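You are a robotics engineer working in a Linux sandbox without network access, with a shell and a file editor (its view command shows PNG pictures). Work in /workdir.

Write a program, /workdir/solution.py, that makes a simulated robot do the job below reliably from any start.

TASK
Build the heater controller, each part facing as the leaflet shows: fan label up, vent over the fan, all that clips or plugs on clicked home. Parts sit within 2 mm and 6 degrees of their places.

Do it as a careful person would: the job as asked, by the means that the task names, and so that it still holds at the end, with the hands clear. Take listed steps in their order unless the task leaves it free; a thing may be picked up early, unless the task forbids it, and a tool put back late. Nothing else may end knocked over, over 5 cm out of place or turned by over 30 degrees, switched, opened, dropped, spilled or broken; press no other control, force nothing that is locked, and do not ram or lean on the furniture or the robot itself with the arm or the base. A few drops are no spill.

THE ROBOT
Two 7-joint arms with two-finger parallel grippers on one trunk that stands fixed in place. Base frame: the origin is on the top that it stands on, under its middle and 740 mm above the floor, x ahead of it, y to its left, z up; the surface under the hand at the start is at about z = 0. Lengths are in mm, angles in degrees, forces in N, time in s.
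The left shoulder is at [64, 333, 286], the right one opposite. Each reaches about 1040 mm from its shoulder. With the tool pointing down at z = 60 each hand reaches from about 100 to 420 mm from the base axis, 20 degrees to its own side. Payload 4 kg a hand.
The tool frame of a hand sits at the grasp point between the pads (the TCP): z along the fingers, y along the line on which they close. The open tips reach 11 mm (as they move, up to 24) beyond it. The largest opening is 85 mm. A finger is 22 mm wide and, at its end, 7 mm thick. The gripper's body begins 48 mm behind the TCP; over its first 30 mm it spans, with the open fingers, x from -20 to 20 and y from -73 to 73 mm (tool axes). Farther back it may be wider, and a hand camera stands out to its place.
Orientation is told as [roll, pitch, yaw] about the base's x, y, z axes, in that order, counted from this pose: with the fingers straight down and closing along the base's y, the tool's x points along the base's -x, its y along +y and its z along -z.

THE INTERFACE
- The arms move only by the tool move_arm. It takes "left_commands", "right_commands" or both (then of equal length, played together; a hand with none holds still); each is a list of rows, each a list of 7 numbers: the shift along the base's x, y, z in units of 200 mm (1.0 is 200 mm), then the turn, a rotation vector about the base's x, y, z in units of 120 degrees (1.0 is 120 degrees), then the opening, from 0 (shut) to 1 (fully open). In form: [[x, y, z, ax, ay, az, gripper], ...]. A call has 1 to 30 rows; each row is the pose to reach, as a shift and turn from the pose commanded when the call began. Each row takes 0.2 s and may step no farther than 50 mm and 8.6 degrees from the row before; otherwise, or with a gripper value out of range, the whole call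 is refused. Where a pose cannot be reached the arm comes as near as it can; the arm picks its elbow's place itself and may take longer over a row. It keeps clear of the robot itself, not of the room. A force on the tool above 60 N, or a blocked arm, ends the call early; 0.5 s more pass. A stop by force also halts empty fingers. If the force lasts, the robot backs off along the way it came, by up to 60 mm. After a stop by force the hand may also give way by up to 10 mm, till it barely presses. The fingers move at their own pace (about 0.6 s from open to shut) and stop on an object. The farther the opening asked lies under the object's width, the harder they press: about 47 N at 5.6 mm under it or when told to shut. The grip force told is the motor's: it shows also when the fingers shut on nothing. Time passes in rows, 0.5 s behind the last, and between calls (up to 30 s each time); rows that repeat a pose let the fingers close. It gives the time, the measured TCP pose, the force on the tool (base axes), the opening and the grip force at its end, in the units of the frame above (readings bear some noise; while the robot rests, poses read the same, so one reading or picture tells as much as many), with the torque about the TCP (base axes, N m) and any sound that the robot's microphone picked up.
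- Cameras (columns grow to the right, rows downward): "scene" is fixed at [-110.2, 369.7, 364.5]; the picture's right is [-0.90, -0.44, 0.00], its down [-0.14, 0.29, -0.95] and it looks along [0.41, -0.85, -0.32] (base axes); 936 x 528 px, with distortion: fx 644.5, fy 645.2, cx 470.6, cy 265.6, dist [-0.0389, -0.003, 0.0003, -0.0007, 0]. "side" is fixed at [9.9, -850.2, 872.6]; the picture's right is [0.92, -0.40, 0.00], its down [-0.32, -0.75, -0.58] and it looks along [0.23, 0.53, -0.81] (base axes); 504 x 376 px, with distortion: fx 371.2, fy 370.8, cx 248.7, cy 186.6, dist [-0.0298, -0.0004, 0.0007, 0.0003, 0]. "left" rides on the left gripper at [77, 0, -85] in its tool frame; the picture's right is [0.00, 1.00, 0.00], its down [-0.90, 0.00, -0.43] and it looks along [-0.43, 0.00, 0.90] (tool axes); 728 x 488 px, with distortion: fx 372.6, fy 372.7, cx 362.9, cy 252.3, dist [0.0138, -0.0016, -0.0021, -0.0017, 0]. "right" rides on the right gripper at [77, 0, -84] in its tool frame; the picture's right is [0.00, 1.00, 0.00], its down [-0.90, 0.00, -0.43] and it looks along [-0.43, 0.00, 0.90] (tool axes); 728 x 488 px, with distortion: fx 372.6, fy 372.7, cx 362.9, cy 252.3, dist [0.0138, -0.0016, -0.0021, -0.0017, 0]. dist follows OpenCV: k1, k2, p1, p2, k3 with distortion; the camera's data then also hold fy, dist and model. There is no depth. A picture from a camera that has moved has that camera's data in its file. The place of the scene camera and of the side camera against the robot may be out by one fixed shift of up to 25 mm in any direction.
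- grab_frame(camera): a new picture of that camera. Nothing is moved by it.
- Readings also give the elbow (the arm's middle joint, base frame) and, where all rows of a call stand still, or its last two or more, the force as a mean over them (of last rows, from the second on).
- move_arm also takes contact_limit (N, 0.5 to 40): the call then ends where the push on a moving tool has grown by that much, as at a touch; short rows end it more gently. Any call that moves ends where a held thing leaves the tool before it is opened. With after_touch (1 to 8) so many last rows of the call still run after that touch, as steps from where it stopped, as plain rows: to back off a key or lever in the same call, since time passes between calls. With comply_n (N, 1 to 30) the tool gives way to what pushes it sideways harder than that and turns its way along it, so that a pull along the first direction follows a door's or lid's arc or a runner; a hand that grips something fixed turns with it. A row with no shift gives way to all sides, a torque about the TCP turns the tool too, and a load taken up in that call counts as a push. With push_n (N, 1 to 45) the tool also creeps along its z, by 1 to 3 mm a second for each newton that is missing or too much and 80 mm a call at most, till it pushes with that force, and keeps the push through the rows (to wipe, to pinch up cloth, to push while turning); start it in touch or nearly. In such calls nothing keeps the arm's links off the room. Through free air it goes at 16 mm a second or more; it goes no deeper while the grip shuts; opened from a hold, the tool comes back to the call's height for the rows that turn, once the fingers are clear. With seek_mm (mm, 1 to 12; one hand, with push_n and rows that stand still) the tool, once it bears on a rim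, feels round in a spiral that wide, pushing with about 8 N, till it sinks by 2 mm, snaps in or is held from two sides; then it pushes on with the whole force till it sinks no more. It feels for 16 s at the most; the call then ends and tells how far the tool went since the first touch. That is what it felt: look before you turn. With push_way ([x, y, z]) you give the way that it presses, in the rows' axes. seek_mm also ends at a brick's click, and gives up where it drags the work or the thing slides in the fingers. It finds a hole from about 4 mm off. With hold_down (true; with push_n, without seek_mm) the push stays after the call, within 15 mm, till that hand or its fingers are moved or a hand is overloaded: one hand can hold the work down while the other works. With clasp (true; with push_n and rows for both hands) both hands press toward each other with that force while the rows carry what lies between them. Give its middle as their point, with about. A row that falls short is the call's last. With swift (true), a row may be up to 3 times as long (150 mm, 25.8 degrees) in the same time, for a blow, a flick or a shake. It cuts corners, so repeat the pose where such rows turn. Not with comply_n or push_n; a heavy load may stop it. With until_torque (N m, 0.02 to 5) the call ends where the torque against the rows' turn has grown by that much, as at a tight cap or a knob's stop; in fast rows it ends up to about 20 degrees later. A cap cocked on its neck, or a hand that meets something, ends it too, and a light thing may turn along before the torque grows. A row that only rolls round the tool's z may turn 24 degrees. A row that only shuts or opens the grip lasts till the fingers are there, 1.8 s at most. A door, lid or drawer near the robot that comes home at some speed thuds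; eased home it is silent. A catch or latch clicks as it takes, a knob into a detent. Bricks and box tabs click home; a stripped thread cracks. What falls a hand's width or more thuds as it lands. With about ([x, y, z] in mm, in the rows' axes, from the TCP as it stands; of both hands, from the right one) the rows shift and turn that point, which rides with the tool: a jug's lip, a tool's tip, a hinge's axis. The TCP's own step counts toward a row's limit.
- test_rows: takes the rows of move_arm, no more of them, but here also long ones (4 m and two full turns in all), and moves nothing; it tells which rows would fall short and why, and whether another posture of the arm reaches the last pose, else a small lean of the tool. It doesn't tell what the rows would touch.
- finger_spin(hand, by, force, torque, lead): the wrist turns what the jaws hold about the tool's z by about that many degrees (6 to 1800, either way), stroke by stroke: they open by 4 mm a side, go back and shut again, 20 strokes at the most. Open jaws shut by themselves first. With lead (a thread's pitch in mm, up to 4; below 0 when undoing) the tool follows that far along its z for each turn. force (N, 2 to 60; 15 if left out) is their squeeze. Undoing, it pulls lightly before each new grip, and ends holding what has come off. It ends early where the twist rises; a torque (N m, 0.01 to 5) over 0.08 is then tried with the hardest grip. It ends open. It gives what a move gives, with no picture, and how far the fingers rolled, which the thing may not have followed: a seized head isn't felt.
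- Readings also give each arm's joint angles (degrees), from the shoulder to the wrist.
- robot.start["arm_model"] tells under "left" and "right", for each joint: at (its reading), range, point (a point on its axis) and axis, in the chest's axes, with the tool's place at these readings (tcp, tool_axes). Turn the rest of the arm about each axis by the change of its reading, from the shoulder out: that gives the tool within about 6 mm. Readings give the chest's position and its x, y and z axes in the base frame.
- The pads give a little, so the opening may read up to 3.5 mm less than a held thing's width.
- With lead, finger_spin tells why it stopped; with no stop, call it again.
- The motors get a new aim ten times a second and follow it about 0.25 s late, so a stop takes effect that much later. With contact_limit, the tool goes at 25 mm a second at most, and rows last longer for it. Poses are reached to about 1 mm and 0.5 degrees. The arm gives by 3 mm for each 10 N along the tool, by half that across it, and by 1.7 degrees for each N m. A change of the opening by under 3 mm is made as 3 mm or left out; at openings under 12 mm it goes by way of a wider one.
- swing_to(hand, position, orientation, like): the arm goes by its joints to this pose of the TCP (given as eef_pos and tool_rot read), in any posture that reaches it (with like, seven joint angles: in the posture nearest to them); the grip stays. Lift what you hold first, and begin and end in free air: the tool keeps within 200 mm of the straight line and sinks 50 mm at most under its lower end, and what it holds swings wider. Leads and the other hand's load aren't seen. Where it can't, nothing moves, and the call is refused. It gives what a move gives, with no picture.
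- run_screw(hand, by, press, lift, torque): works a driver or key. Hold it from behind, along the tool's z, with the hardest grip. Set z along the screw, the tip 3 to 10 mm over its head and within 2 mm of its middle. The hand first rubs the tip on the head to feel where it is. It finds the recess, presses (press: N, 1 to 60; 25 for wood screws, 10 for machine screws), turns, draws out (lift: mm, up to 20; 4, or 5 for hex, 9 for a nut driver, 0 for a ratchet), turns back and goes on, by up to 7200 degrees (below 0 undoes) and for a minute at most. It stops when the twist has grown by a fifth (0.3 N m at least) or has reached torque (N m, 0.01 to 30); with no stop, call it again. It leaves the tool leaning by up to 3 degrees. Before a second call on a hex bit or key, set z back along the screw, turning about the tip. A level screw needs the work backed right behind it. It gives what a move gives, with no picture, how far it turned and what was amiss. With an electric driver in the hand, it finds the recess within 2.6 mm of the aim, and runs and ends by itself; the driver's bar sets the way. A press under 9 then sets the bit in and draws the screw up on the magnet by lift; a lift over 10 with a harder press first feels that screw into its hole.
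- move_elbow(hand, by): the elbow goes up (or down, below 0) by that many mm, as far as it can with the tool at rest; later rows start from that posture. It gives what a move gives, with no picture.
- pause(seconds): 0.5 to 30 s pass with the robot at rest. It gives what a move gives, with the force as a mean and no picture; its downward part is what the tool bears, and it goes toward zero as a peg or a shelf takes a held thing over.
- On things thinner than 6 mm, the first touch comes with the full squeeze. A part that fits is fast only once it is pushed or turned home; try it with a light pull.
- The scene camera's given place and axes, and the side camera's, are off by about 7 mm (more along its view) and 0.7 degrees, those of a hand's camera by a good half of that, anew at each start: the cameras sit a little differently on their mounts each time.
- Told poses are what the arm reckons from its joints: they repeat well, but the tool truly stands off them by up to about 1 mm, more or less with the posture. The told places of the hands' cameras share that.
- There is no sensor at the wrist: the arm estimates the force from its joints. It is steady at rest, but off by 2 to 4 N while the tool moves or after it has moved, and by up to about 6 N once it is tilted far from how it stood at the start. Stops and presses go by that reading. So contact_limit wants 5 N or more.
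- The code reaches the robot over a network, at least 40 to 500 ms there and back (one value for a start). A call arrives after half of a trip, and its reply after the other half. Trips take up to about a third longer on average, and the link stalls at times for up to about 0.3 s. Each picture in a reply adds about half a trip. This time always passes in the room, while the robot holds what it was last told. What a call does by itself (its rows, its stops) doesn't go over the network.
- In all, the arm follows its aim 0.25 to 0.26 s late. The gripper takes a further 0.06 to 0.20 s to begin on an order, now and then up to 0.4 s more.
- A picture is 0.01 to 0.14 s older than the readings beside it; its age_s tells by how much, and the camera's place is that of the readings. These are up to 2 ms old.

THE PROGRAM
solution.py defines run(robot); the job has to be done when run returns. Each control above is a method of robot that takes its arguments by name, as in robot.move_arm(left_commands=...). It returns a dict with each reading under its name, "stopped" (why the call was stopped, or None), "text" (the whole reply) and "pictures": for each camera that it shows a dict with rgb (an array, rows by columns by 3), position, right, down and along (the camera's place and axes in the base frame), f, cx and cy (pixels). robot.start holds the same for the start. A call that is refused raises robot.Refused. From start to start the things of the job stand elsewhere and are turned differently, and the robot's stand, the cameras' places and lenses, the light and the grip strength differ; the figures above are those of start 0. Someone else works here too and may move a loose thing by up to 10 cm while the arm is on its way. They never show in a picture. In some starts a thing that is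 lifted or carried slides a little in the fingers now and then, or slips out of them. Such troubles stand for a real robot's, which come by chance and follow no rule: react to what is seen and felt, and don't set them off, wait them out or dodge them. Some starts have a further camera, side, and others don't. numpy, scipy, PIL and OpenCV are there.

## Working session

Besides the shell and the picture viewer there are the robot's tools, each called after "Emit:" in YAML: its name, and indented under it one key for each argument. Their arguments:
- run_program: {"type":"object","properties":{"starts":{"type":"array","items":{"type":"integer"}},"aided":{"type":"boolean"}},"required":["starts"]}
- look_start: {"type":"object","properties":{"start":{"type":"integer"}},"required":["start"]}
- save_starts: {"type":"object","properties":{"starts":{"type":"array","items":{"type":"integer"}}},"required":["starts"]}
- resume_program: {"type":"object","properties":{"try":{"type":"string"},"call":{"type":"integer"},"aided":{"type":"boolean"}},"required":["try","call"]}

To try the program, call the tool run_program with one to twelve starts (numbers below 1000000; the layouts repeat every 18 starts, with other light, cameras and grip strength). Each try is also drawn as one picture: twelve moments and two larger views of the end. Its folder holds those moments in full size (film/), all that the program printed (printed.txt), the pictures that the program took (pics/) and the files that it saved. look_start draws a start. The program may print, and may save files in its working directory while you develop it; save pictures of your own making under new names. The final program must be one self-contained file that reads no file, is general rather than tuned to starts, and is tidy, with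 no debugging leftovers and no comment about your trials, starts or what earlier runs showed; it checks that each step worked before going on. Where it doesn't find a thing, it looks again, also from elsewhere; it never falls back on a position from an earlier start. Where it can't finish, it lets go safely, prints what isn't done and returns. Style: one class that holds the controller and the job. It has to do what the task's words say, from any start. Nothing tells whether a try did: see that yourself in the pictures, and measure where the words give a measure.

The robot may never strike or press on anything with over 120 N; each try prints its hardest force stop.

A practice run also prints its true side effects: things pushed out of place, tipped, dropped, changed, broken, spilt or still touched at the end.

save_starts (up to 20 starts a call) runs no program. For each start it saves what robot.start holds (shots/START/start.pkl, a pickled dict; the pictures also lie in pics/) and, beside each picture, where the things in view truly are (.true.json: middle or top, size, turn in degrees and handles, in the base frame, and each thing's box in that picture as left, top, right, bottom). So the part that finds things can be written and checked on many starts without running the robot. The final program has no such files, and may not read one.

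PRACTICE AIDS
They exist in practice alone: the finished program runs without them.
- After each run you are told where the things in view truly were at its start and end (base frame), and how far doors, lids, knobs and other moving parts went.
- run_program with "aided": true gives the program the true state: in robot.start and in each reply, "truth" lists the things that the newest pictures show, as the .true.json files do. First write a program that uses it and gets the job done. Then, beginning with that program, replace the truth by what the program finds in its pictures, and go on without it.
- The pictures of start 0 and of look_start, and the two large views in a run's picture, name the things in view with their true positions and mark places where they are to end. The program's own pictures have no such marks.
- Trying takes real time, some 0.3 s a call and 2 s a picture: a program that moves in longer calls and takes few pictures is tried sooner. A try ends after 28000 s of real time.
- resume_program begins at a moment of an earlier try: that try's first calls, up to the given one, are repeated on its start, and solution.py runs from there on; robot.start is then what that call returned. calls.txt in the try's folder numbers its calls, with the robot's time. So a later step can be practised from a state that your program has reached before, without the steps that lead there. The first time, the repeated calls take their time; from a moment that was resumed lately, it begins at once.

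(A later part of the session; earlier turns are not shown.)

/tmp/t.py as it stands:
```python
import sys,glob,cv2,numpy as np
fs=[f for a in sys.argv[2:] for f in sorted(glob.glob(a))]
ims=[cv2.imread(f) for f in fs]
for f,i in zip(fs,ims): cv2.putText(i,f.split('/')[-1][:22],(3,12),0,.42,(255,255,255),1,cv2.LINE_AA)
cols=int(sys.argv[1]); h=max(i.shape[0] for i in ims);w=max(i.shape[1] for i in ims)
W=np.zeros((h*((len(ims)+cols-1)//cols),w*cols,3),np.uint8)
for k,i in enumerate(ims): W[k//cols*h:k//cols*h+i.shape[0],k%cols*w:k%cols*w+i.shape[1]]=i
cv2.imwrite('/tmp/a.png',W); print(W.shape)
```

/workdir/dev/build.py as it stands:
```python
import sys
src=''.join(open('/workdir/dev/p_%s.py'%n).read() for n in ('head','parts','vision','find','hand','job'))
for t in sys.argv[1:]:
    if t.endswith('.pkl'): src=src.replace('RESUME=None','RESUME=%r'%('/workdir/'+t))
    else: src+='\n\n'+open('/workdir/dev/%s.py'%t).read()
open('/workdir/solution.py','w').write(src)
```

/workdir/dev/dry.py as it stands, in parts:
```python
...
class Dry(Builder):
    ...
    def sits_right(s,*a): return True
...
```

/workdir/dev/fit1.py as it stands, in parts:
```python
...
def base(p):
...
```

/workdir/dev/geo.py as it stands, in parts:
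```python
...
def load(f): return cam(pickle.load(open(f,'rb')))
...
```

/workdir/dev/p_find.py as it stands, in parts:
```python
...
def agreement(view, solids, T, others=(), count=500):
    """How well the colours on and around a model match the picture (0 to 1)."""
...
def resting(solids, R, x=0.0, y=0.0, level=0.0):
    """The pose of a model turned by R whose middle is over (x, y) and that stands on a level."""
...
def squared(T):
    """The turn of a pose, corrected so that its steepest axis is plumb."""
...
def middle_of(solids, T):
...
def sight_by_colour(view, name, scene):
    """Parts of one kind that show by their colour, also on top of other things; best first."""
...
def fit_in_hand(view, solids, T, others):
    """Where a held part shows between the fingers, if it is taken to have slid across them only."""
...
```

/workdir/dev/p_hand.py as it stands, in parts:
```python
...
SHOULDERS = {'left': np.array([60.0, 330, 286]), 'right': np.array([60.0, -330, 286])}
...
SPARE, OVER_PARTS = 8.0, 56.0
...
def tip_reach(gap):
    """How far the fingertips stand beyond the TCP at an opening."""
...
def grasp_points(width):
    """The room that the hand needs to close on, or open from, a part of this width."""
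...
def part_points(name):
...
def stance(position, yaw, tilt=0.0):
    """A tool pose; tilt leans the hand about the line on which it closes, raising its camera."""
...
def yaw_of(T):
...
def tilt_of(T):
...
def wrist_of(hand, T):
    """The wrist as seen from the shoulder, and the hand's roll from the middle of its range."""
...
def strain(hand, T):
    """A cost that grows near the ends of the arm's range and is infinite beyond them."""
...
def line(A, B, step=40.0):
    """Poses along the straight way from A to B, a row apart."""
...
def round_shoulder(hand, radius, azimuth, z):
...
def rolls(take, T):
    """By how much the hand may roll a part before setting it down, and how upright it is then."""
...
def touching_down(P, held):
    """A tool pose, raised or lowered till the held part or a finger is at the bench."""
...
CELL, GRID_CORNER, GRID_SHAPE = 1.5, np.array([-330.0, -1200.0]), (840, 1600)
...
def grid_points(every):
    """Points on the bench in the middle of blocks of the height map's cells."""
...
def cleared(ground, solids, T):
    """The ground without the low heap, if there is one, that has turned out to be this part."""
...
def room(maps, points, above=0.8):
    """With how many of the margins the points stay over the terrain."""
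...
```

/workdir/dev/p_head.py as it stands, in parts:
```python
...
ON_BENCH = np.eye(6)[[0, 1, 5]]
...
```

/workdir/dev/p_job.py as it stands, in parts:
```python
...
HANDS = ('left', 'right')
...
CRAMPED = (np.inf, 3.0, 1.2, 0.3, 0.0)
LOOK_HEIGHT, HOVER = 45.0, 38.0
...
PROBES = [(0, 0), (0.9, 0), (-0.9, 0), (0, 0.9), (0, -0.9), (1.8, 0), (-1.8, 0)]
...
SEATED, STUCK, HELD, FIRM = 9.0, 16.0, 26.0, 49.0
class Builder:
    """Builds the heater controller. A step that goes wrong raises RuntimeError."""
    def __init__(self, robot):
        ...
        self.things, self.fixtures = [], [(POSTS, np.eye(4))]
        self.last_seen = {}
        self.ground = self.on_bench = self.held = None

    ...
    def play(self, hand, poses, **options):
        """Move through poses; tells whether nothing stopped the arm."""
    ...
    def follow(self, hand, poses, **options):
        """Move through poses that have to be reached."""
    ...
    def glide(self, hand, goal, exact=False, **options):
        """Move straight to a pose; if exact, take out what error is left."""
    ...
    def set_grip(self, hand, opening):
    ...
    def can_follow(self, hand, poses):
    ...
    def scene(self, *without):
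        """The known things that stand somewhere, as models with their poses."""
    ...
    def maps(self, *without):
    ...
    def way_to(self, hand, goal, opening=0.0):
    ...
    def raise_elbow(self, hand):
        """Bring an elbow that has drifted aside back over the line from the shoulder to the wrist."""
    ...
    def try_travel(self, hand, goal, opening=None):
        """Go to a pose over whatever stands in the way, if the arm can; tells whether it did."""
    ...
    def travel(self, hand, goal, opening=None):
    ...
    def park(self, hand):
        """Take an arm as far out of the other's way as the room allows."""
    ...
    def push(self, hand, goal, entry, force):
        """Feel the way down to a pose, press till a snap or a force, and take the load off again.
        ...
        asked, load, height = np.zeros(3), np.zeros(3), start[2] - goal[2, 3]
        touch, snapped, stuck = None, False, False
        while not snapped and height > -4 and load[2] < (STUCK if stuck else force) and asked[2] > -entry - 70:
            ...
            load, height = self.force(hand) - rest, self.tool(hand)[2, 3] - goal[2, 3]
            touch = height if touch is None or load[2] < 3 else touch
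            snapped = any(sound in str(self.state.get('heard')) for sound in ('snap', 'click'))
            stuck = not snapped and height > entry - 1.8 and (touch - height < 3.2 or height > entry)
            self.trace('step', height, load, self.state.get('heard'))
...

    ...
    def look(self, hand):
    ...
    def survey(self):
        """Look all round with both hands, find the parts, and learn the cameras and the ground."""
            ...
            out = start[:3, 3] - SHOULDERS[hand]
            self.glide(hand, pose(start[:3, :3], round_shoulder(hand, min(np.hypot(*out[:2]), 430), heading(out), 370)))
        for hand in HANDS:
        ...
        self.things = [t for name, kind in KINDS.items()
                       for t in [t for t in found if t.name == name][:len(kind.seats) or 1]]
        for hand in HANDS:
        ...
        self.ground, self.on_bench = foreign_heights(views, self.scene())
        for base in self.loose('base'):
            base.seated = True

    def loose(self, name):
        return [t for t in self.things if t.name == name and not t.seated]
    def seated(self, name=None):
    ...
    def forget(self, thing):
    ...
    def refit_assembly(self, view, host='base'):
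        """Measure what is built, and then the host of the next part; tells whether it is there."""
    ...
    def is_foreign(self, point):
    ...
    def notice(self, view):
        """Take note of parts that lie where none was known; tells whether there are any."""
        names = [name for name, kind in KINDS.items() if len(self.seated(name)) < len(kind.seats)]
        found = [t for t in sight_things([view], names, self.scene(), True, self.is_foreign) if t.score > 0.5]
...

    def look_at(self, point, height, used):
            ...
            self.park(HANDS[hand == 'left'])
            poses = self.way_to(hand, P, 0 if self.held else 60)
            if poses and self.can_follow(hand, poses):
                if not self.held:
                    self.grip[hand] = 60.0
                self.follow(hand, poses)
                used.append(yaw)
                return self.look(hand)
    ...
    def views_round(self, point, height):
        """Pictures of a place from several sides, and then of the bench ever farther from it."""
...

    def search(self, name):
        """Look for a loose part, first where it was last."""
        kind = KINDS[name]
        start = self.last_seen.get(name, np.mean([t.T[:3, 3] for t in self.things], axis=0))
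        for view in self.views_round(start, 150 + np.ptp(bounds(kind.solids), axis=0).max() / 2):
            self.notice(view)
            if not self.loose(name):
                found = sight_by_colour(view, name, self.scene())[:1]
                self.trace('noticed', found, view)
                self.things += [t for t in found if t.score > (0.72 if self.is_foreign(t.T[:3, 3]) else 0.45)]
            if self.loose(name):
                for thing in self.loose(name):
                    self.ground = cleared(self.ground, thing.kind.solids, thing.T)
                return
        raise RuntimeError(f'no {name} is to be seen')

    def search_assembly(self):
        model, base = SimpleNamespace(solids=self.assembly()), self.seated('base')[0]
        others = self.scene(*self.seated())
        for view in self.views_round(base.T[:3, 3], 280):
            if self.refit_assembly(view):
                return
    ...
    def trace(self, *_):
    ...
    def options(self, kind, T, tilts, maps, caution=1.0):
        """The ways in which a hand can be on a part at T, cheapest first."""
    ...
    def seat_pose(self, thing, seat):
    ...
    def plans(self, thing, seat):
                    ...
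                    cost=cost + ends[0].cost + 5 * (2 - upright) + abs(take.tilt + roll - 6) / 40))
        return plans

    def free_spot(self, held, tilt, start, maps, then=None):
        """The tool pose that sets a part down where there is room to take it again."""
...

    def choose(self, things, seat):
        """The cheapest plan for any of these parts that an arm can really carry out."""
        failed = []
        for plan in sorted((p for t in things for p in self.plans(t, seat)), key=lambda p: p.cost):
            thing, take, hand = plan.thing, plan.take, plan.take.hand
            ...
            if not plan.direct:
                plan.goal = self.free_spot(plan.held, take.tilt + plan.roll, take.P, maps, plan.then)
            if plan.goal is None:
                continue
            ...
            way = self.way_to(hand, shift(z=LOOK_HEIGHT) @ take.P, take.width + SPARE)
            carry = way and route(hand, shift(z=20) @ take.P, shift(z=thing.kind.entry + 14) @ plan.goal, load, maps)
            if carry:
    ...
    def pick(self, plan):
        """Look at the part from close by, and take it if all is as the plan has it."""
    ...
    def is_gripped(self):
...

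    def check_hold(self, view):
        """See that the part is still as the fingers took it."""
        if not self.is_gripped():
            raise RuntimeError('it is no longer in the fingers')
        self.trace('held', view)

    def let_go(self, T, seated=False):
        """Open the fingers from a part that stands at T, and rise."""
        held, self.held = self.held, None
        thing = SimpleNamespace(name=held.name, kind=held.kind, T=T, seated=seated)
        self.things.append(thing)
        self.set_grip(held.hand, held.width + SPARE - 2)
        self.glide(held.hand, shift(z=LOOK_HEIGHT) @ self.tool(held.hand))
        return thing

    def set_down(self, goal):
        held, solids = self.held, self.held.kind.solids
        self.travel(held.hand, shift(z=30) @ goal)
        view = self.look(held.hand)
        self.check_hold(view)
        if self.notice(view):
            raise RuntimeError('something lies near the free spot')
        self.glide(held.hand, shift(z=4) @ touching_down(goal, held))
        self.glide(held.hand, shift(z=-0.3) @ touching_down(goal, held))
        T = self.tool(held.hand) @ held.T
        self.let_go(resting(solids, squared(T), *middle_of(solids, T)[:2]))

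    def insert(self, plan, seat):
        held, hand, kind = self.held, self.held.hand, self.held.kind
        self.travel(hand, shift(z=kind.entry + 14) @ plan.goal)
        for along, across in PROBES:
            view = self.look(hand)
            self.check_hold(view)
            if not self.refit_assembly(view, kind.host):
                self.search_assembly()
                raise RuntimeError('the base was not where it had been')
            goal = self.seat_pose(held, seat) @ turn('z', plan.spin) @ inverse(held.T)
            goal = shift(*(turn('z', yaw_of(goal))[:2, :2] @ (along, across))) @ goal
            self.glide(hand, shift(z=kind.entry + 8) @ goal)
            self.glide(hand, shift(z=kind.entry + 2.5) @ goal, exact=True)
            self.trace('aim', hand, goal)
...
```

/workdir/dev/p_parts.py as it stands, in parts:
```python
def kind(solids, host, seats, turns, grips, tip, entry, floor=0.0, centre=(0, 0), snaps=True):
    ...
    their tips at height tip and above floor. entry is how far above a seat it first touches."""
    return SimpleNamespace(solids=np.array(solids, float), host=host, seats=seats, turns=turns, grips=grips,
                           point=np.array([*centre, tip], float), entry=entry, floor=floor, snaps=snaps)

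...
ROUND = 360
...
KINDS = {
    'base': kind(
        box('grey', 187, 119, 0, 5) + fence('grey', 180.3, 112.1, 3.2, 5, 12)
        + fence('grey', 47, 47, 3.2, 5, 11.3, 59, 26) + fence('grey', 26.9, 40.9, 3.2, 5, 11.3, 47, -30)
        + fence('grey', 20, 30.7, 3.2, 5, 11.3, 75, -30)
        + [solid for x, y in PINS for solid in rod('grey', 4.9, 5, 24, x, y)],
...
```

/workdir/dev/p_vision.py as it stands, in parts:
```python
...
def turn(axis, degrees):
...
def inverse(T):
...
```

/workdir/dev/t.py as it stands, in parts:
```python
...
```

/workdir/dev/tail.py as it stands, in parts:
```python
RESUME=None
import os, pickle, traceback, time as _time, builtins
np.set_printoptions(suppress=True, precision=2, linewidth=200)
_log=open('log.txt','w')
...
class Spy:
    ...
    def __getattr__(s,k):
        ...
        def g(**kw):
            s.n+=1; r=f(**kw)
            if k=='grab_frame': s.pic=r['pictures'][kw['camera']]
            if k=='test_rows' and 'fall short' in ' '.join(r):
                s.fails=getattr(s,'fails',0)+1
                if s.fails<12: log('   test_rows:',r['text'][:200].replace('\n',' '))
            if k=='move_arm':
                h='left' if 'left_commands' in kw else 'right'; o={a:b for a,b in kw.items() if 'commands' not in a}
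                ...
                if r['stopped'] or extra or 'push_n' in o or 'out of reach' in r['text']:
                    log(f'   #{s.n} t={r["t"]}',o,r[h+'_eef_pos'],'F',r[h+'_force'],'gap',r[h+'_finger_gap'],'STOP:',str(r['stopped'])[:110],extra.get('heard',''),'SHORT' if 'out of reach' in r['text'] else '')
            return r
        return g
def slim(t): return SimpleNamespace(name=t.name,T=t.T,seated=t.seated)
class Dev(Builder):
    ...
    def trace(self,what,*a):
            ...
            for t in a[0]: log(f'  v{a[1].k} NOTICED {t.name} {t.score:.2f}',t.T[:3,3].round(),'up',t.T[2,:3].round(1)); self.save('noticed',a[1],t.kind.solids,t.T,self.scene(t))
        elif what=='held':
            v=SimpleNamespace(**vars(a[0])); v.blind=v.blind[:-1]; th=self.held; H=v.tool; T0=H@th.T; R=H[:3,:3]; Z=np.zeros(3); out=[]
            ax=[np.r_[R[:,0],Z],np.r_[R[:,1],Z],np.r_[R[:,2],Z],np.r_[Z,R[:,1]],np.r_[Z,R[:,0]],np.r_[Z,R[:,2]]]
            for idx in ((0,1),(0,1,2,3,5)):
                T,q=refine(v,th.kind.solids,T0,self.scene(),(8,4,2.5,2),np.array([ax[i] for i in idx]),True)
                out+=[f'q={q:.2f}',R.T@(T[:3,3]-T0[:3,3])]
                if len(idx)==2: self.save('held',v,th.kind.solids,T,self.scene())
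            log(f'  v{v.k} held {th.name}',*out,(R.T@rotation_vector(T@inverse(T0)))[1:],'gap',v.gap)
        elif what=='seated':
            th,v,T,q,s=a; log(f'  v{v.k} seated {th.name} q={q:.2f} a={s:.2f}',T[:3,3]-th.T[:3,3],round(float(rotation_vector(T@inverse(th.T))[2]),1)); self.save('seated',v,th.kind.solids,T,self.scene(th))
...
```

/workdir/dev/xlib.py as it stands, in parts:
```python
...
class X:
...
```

```bash
cd /workdir && python3 - <<'E'
def sub(f,a,b,n=1):
    s=open(f).read(); assert s.count(a)==n,(f,a,s.count(a)); open(f,'w').write(s.replace(a,b))
def between(f,a,b,new):
    s=open(f).read(); i=s.index(a); j=s.index(b,i) if b else len(s); open(f,'w').write(s[:i]+new+s[j:])
P='dev/p_parts.py'; H='dev/p_hand.py'; J='dev/p_job.py'
sub(J,"touch, snapped, stuck = None, False, False","touch, snapped, stuck = -np.inf, False, False")
sub(J,"touch = height if touch is None or load[2] < 3 else touch","touch = max(touch, height) if load[2] > 2.5 else -np.inf")
sub(J,"stuck = not snapped and height > entry - 1.8 and (touch - height < 3.2 or height > entry)","stuck = not snapped and height > entry - 1.8 > 0 and touch - height < 1.2")
sub(J,"""        self.last_seen = {}
""","""        self.last_seen, self.failed = {}, []
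""")
sub(J,"""        for base in self.loose('base'):
            base.seated = True

    def loose(self, name):""","""
    def known(self, name):
        return [t for t in self.things if t.name == name]

    def loose(self, name):""")
sub(J,"[:len(kind.seats) or 1]]","[:kind.count]]")
sub(J,"if len(self.seated(name)) < len(kind.seats)]","if len(self.seated(name)) < kind.count]")
sub(P,"""    return SimpleNamespace(solids=np.array(solids, float), host=host, seats=seats, turns=turns, grips=grips,
                           point""","""    return SimpleNamespace(solids=np.array(solids, float), host=host, seats=seats, count=len(seats) or 1, turns=turns,
                           grips=grips, point""")
sub(J,"""            poses = self.way_to(hand, P, 0 if self.held else 60)
            if poses and self.can_follow(hand, poses):
                if not self.held:
                    self.grip[hand] = 60.0
                self.follow(hand, poses)
                used.append(yaw)""","""            if self.try_travel(hand, P, None if self.held else 60.0):
                used.append(yaw)""")
between(J,"    def search(self, name):","    def search_assembly",'''    def search(self, name):
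        """Look for one more part of a kind, first where one was last."""
        kind, count = KINDS[name], len(self.known(name))
        start = self.last_seen.get(name, np.mean([t.T[:3, 3] for t in self.things], axis=0))
        for view in self.views_round(start, 150 + np.ptp(bounds(kind.solids), axis=0).max() / 2):
            self.notice(view)
            if len(self.known(name)) == count:
                found = sight_by_colour(view, name, self.scene())[:1]
                self.trace('noticed', found, view)
                self.things += [t for t in found if t.score > (0.72 if self.is_foreign(t.T[:3, 3]) else 0.45)]
            for thing in self.known(name)[count:]:
                self.ground = cleared(self.ground, kind.solids, thing.T)
                return
        raise RuntimeError(f'no {name} is to be seen')

    def measure_assembly(self, view, host='base'):
        if not self.refit_assembly(view, host):
            self.search_assembly()
            raise RuntimeError('the base was not where it had been')

''')
between(J,"    def free_spot(","    def choose(",'''    def free_spots(self, held, tilt, start, maps, then=None):
        """Tool poses that set a part down where there is room to take it again, best first."""
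        solids, hand = held.kind.solids, held.hand
        points, heights = grid_points(4), maps[0][2::4, 2::4]
        size = np.linalg.norm(np.ptp(bounds(solids), axis=0)) / 2
        clear, wide = (4 * CELL * cv2.distanceTransform((self.on_bench & (heights < limit)).astype(np.uint8),
                                                        cv2.DIST_L2, 5) - size for limit in (1, 70))
        merit = np.minimum(clear, 55) / 8 + np.minimum(wide, 150) / 40
        for user, P in [(hand, start)] + ([(then.hand, then.P)] if then else []):
            reach = np.linalg.norm((points - SHOULDERS[user])[..., :2], axis=2)
            merit -= np.linalg.norm(points - P[:3, 3], axis=2) / 300 + np.maximum(np.abs(reach - 470) - 140, 0) / 8
        merit[clear < 12 - 0.3 * size] = -np.inf
        found = [(np.inf, None)]
        for _ in range(10):
            spot = np.unravel_index(merit.argmax(), merit.shape)
            for yaw in range(0, 360, 20):
                P = stance((0, 0, 0), yaw, tilt)
                P = shift(*(points[spot] - middle_of(solids, P @ held.T))[:2]) @ touching_down(P, held)
                cost = (strain(hand, P) + CRAMPED[room(maps, apply(P, grasp_points(held.width)))] - merit[spot]
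                        + abs(wrist_of(hand, P)[1] - wrist_of(hand, start)[1]) / 200)
                if cost >= found[-1][0] or room(maps, apply(shift(z=2) @ P @ held.T, part_points(held.name))) < 4:
                    continue
                if (P @ held.T)[2, 2] < 0.9:
                    cost += min((o.cost for o in self.options(held.kind, P @ held.T, (-39, 51), maps)
                                 if any(roll for roll, _ in rolls(o, P @ held.T))), default=np.inf)
                found = sorted(found + [(cost, P)], key=lambda f: f[0])[:8]
            merit[np.linalg.norm(points - points[spot], axis=2) < 40] = -np.inf
        return [P for cost, P in found if np.isfinite(cost)]

''')
sub(J,"        failed = []\n","        failed = list(self.failed)\n")
sub(J,"""                plan.goal = self.free_spot(plan.held, take.tilt + plan.roll, take.P, maps, plan.then)
""","""                plan.goal = next(iter(self.free_spots(plan.held, take.tilt + plan.roll, take.P, maps, plan.then)), None)
""")
sub(J,"shift(z=thing.kind.entry + 14) @ plan.goal, load, maps)","shift(z=HOVER) @ plan.goal, load, maps)")
sub(J,"""                    return plan
        raise RuntimeError('no way to take it there')""","""                    plan.ends = ends
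                    return plan
        self.failed = []
        raise RuntimeError('no way to take it there')""")
between(J,"    def check_hold(",None,'''    def check_hold(self, view):
        """See that the part is still as the fingers took it."""
        if not self.is_gripped():
            raise RuntimeError('it is no longer in the fingers')
        expected = view.tool @ self.held.T
        T, quality = fit_in_hand(view, self.held.kind.solids, expected, self.scene())
        slide = (T - expected)[:3, 3] @ view.tool[:3, 0]
        self.trace('held', view, T, quality, slide)
        if not -2.1 < slide < 1.2 or quality < 0.22:
            raise RuntimeError('it has slid in the fingers')

    def let_go(self, T, **notes):
        """Open the fingers from a part that stands at T, and rise."""
        held, self.held = self.held, None
        self.things.append(SimpleNamespace(name=held.name, kind=held.kind, T=T, hand=held.hand,
                                           tool=inverse(T) @ self.tool(held.hand), **notes))
        self.set_grip(held.hand, held.width + SPARE - 2)
        self.glide(held.hand, shift(z=LOOK_HEIGHT) @ self.tool(held.hand))

    def set_down(self, goals):
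        """Put the held part on the bench, at the first of these tool poses that the arm reaches."""
        held, solids = self.held, self.held.kind.solids
        goal = next((P for P in goals if self.try_travel(held.hand, shift(z=HOVER) @ P)), None)
        if goal is None:
            raise RuntimeError('there is no free spot for it')
        view = self.look(held.hand)
        self.trace('staged', view)
        if self.notice(view) or not self.is_gripped():
            raise RuntimeError('something lies near the free spot')
        self.glide(held.hand, shift(z=7) @ touching_down(goal, held))
        self.push(held.hand, touching_down(goal, held), 0, 5)
        T = self.tool(held.hand) @ held.T
        self.let_go(resting(solids, squared(T), *middle_of(solids, T)[:2]), seated=False)

    def insert(self, plan, seat):
        held, hand, kind = self.held, self.held.hand, self.held.kind
        self.travel(hand, shift(z=HOVER) @ plan.goal)
        for along, across in PROBES:
            view = self.look(hand)
            self.check_hold(view)
            if held.name != 'hood':
                self.measure_assembly(view, kind.host)
            goal = self.seat_pose(held, seat) @ turn('z', plan.spin) @ inverse(held.T)
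            goal = shift(*(turn('z', yaw_of(goal))[:2, :2] @ (along, across))) @ goal
            self.glide(hand, shift(z=kind.entry + 8) @ goal, contact_limit=15)
            self.glide(hand, shift(z=kind.entry + 2.5) @ goal, exact=True)
            self.trace('aim', hand, goal)
            height, snapped, stuck = self.push(hand, goal, kind.entry, HELD if kind.snaps else SEATED)
            if height < -3:
                raise RuntimeError('it has missed its seat')
            if not stuck and (kind.snaps or height < 3.5):
                return self.let_go(self.seat_pose(held, seat), seated=True, clicked=snapped)
            self.glide(hand, shift(z=kind.entry + 14) @ goal)
        raise RuntimeError('it does not go in')

    def press_home(self, thing):
        """Press on a part with the shut fingers till it snaps, or harder than any catch needs."""
        hand, above = thing.hand, apply(thing.T, (0, 0, 100))
        top = above - (0, 0, cast(thing.kind.solids, thing.T, above, np.array([[0, 0, -1.0]]))[0][0])
        tilt = tilt_of(self.tool(hand))
        goal = stance(top, yaw_of(self.tool(hand)), tilt) @ shift(np.clip(2 * tilt, -8, 8), 0, -tip_reach(0))
        self.set_grip(hand, 0)
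        self.glide(hand, shift(z=14) @ goal)
        self.glide(hand, shift(z=6) @ goal, exact=True)
        height, thing.clicked, _ = self.push(hand, goal, 8, FIRM)
        self.glide(hand, shift(z=35) @ goal)
        if not thing.clicked and abs(height) > 2:
            raise RuntimeError('it does not go home')

    def secure(self, thing):
        """See that a part that was put in sits in its seat, and press it home; tells whether it does."""
        above = shift(z=LOOK_HEIGHT) @ thing.T @ thing.tool
        if apart(self.tool(thing.hand), above)[0] > 5:
            self.park(HANDS[thing.hand == 'left'])
            self.travel(thing.hand, above, 40.0)
        view, solids = self.look(thing.hand), thing.kind.solids
        self.measure_assembly(view)
        T, quality = refine(view, solids, thing.T, self.scene(thing), (6, 3, 2),
                            ON_BENCH[:2] if thing.kind.turns == ROUND else ON_BENCH, True)
        score = agreement(view, solids, T, self.scene(thing))
        self.trace('seated', thing, view, T, quality, score)
        if not thing.clicked and (score < 0.4 or np.greater(apart(T, thing.T), (4, 8)).any()):
            self.forget(thing)
            return False
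        if thing.kind.snaps and not thing.clicked:
            self.press_home(thing)
        return True

    def recover(self):
        """After trouble: rise, and put down what is still held or note where it was lost."""
        held = self.held
        if held and not self.is_gripped():
            self.held, self.last_seen[held.name] = None, self.tool(held.hand)[:3, 3]
            self.set_grip(held.hand, max(self.state[held.hand + '_finger_gap'] + 4, held.width + 4))
        for hand in HANDS:
            if self.tool(hand)[2, 3] < 100:
                self.play(hand, line(self.tool(hand), shift(z=40) @ self.tool(hand)))
            self.raise_elbow(hand)
        if self.held:
            start = self.tool(held.hand)
            upright = squared(start @ held.T) @ inverse(held.T)
            self.set_down(self.free_spots(held, tilt_of(upright), start, self.maps()))

    def bring(self, name, seat):
        """Take a part to its seat, or one step nearer to that."""
        if len(self.known(name)) < KINDS[name].count:
            self.search(name)
        plan = self.choose(self.loose(name), seat)
        hand = plan.take.hand
        self.trace('plan', plan)
        self.failed.append((hand, plan.ends))
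        if name == 'hood' and plan.direct:
            # The hood will hide the base from the camera.
            self.travel(hand, shift(z=HOVER) @ plan.goal, 85.0)
            self.measure_assembly(self.look(hand))
        if not self.pick(plan):
            self.failed.pop()
        elif plan.direct:
            self.insert(plan, seat)
        else:
            self.set_down([plan.goal])

    def fit(self, name, seat):
        count, trouble, self.failed = len(self.seated(name)), None, []
        for _ in range(16):
            try:
                if trouble:
                    self.recover()
                    trouble = None
                if len(self.seated(name)) == count:
                    self.bring(name, seat)
                if len(self.seated(name)) > count and self.secure(self.seated(name)[-1]):
                    return
            except (RuntimeError, self.robot.Refused) as error:
                trouble = error
                self.trace('TROUBLE', error)
        raise RuntimeError(f'the {name}: {trouble or "it keeps getting away"}')

    def build(self):
        self.survey()
        if not self.known('base'):
            self.search('base')
        self.known('base')[0].seated = True
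        for name, kind in KINDS.items():
            for seat in kind.seats:
                self.fit(name, seat)
        for hand in HANDS:
            self.park(hand)


def run(robot):
    Builder(robot).build()
''')
sub(J,"round_shoulder(hand, min(np.hypot(*out[:2]), 430), heading(out), 370)","round_shoulder(hand, np.clip(np.hypot(*out[:2]), 370, 430), heading(out), 370)")
T='dev/tail.py'
between(T,"        elif what=='held':","        elif what=='seated':",'''        elif what=='held':
            v=SimpleNamespace(**vars(a[0])); v.blind=v.blind[:-1]; log(f'  v{v.k} held {self.held.name} slide={a[3]:.1f} q={a[2]:.2f} gap',v.gap); self.save('held',v,self.held.kind.solids,a[1],self.scene())
        elif what=='staged':
            v=SimpleNamespace(**vars(a[0])); T0=v.tool@self.held.T; T,q=fit_in_hand(v,self.held.kind.solids,T0,self.scene()); v.blind=v.blind[:-1]
            log(f'  v{v.k} staged {self.held.name} slide={(T-T0)[:3,3]@v.tool[:3,0]:.1f} q={q:.2f} gap',v.gap); self.save('held',v,self.held.kind.solids,T0,self.scene())
''')
sub(T,"def slim(t): return SimpleNamespace(name=t.name,T=t.T,seated=t.seated)","def slim(t): return SimpleNamespace(**{k:v for k,v in vars(t).items() if k not in('kind','sightings')})")
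sub(T,"            s.n+=1; r=f(**kw)\n","""            if _time.time()-T0>LIMIT: raise TimeoutError('dev limit')
            s.n+=1; r=f(**kw)
            if k=='move_elbow': log(f'   elbow {kw["hand"]} t={r["t"]}',r[kw['hand']+'_joint angles'])
""")
sub(T,"RESUME=None\n","RESUME=None\nLIMIT=2400\n")
sub(T,"r['text'][:200].replace('\\n',' ')","r['text'][:200].replace('\\n',' ').replace('(1 is at the shoulder)','')")
sub(T,"'SHORT' if 'out of reach' in r['text'] else '')","('SHORT',r[h+'_joint angles']) if 'out of reach' in r['text'] else '')")
E
cat dev/dry.py
```

```text
import sys,pickle,time
exec(''.join(open('dev/p_%s.py'%n).read() for n in ('head','parts','vision','find','hand','job')))
np.set_printoptions(suppress=True,precision=1)
class Fake:
    class Refused(Exception): pass
    def __init__(s,st): s.start=dict(st); s.st=dict(s.start); s.rows=0
    def test_rows(s,**k): return {}
    def move_arm(s,**k):
        h='left' if 'left_commands' in k else 'right'; rows=np.array(k[h+'_commands']); s.rows+=len(rows)+3
        R=Rotation.from_rotvec(np.r_[[[0,0,0]],rows[:,3:6]]*120,degrees=True)
        assert np.degrees((R[1:]*R[:-1].inv()).magnitude()).max()<8.6 and np.linalg.norm(np.diff(np.r_[[[0,0,0]],rows[:,:3]],axis=0),axis=1).max()<.25
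        st=dict(s.st); st[h+'_eef_pos']=np.array(st[h+'_eef_pos'])+rows[-1,:3]*200
        st[h+'_tool_rot']=(R[-1]*Rotation.from_euler('xyz',st[h+'_tool_rot'],degrees=True)).as_euler('xyz',degrees=True); st[h+'_finger_gap']=rows[-1,6]*85; st['stopped']=None
        s.st=st; return st
class Dry(Builder):
    def survey(s):
        s.ground,free,th=pickle.load(open(f'/tmp/world{s.n}.pkl','rb')); s.on_bench=free
        for h in HANDS: T=s.tool(h); s.follow(h,line(T,stance(T[:3,3],heading(wrist_of(h,T)[0])+300)))
        s.things=[SimpleNamespace(name=n,kind=KINDS[n],T=T,seated=False) for n,T in th]; s.things[0].seated=True
    def choose(s,*a): s.last=a; return super().choose(*a)
    def look(s,h): return None
    def refit(s,*a): return True
    def refit_assembly(s,*a): return True
    def notice(s,*a): return False
    def is_gripped(s): return True
    def sits_right(s,*a): return True
    def check_hold(s,*a): pass
    def push(s,hand,goal,*a): s.glide(hand,goal); return 0,True
    def park(s,h):
        was=h in s.parked; super().park(h)
        if not was: print(f'[{h[0]}{heading(s.tool(h)[:3,3]-SHOULDERS[h]):.0f}]',end=' ')
    def trace(s,w,*a):
        if w=='TROUBLE': raise KeyError(a[0])
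        if w=='plan':
            p=a[0]; print(f"{p.thing.name[:3]}:{p.take.hand[0]}{p.take.tilt or ''}{'' if p.direct else '>%d'%p.roll}({p.cost:.0f})",end=' ')
for n in map(int,sys.argv[1:]):
    t=time.time(); b=Dry(Fake(pickle.load(open(f'shots/{n}/start.pkl','rb')))); b.n=n; print(n,end=': ')
    try: b.build()
    except KeyError as e:
        print('FAIL',e); things,seat=b.last; th=things[0]
        ends=b.options(th.kind,b.seat_pose(th,seat),SEAT_TILTS,b.maps(th)); print('  seat',b.seat_pose(th,seat)[:3,3],[(o.hand[0],o.direction,o.tilt,round(o.cost,1)) for o in ends[:6]])
        for th in things: print('  ',th.T[:3,3],round(heading(th.T[:3,2])),[(o.hand[0],o.direction,o.tilt,round(o.cost,1)) for o in b.options(th.kind,th.T,PICK_TILTS,b.maps(th)) if th.T[2,2]>.9 or abs(o.tilt)>35][:8])
    print(' sim',round(b.robot.rows*.2),'real',round(time.time()-t))
```

```bash
cd /workdir && python3 - <<'E'
s=open('dev/dry.py').read()
s=s.replace("    def sits_right(s,*a): return True\n","    def secure(s,*a): return True\n    def raise_elbow(s,*a): pass\n").replace("return 0,True","return 0,True,False").replace("; s.things[0].seated=True","").replace("if w=='TROUBLE'","if w=='TROUBLE'")
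open('dev/dry.py','w').write(s)
E
ls /tmp/world*; (python3 dev/dry.py 0 1 3 > /tmp/d1.txt 2>&1 &) ; python3 dev/dry.py 4 8 6 2>&1 | cut -c1-900; sleep 20; cut -c1-900 /tmp/d1.txt
```

```text
/tmp/world0.pkl
/tmp/world1.pkl
/tmp/world10.pkl
/tmp/world12.pkl
/tmp/world14.pkl
/tmp/world2.pkl
/tmp/world3.pkl
/tmp/world4.pkl
/tmp/world6.pkl
/tmp/world8.pkl
4: [r-90] spa:l(1) spa:l(1) spa:l(1) spa:l-6(2) boa:l(0) cli:l(1) cli:l(0) cli:l(1) cli:l(1) rel:l-45>90(7) rel:l(0) [l90] rel:r-45>90(10) rel:r(2) rad:r(3) [r-90] plu:l-25>0(13) plu:l-39>90(8) plu:l(2) [l90] fan:r-32(6) sen:r-6(1) [r-90] pow:l6(3) [l90] hoo:r(1) dis:r(1) kno:r(0) kno:r-6(1) [r-90]  sim 437 real 11
8: [l90] spa:r(0) [r40] spa:l(1) spa:l(1) spa:l(1) boa:l(0) cli:l(0) cli:l(1) cli:l(1) cli:l(0) rel:l-45>90(7) rel:l(0) rel:l-39>90(8) rel:l6(2) [l90] rad:r(2) plu:r45>-90(8) plu:r(2) fan:r(0) sen:r(0) pow:r(0) hoo:r(1) [r40] dis:l(1) [l90] kno:r(1) kno:r(0) [r25]  sim 376 real 12
6: [l90] spa:r(1) [r-90] spa:l6(2) [l90] spa:r-18(4) spa:r-32(6) boa:r(0) cli:r(1) cli:r-6(2) cli:r(1) cli:r-6(2) rel:r57>-90(9) rel:r(1) rel:r>0(11) rel:r-39>90(8) rel:r(1) rad:r-6(3) plu:r-39>90(8) plu:r(2) fan:r(0) sen:r(0) pow:r(0) hoo:r(0) dis:r(1) kno:r6(2) kno:r-25(5) [r-90]  sim 422 real 13
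0: [l90] spa:r(1) [r-90] spa:l(1) spa:l18(4) spa:l18(4) [l90] boa:r(1) cli:r(0) [r-90] cli:l(1) [l90] cli:r(1) cli:r-32(6) rel:r>0(11) rel:r-39>90(7) rel:r(0) [r-90] rel:l>0(12) rel:l-39>90(8) [l90] rel:r(2) rad:r(1) plu:r-45>90(8) plu:r(1) fan:r(0) sen:r-18(3) pow:r(1) hoo:r(0) dis:r(0) kno:r-6(1) kno:r-12(2) [r-90]  sim 459 real 11
1: [l90] spa:r(1) spa:r(2) spa:r-6(2) spa:r-18(4) boa:r-6(2) cli:r(0) cli:r(1) cli:r-12(3) cli:r-12(3) rel:r-45>90(7) rel:r(0) rel:r18>0(12) rel:r-39>90(8) rel:r(2) rad:r-25(5) [r-90] plu:l-45>90(9) [l90] plu:r12(4) fan:r-12(3) sen:r-18(3) pow:r-25(5) hoo:r-6(1) dis:r-6(2) kno:r(1) kno:r-18(4) [r-90]  sim 410 real 14
3: [l90] spa:r(1) spa:r(1) [r-90] spa:l-12(3) spa:l-6(2) boa:l-6(2) cli:l(1) cli:l(0) [l90] cli:r(1) cli:r(1) [r-90] rel:l-45>90(8) rel:l(0) rel:l>0(11) rel:l-45>90(8) rel:l(2) rad:l-6(4) [l90] plu:r-39>90(8) plu:r(1) fan:r(0) sen:r(0) [r-90] pow:l-12(5) [l90] hoo:r(1) dis:r(0) kno:r(0) kno:r-6(1) [r-90]  sim 484 real 16
```

```bash
cd /workdir && python3 dev/build.py tail && python3 -m pyflakes solution.py 2>/dev/null | head; rm -rf runs/00[3-5]_*/pics runs/00[7-9]*/pics runs/010*/pics
cat > dev/sum.py <<'E'
import sys,glob,re
for d in sorted(glob.glob(f'/workdir/runs/{sys.argv[1]}_*'),key=lambda d:int(re.findall(r'\d+',d)[-1])):
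    out=[]; 
    for l in open(d+'/log.txt'):
        if l.startswith('=='): out.append(' '+l[3:6])
        elif 'PLAN' in l and 'stage' in l: out.append('>')
        elif l.startswith('  push'): out.append('!' if 'snap' in l or 'click' in l else '.')
        elif 'TROUBLE' in l: out.append('[T:'+l.strip()[8:].replace('the ','').replace('it ','')[:46]+']')
        elif 'left the tool' in l: out.append('[DROP]')
        elif 'NOTICED' in l: out.append('[N:'+' '.join(l.split()[0:1]+l.split()[2:4])+']')
        elif 'SHORT' in l: out.append('[short]')
        elif l.startswith('   elbow'): out.append('e')
        elif l.startswith('END') or 'Error' in l and not l.startswith(' '): out.append(' '+l.strip()[:90])
    print(d.split('_')[-1],''.join(out)[:int(sys.argv[2]) if len(sys.argv)>2 else 900])
E
```

```text
(no output)
```

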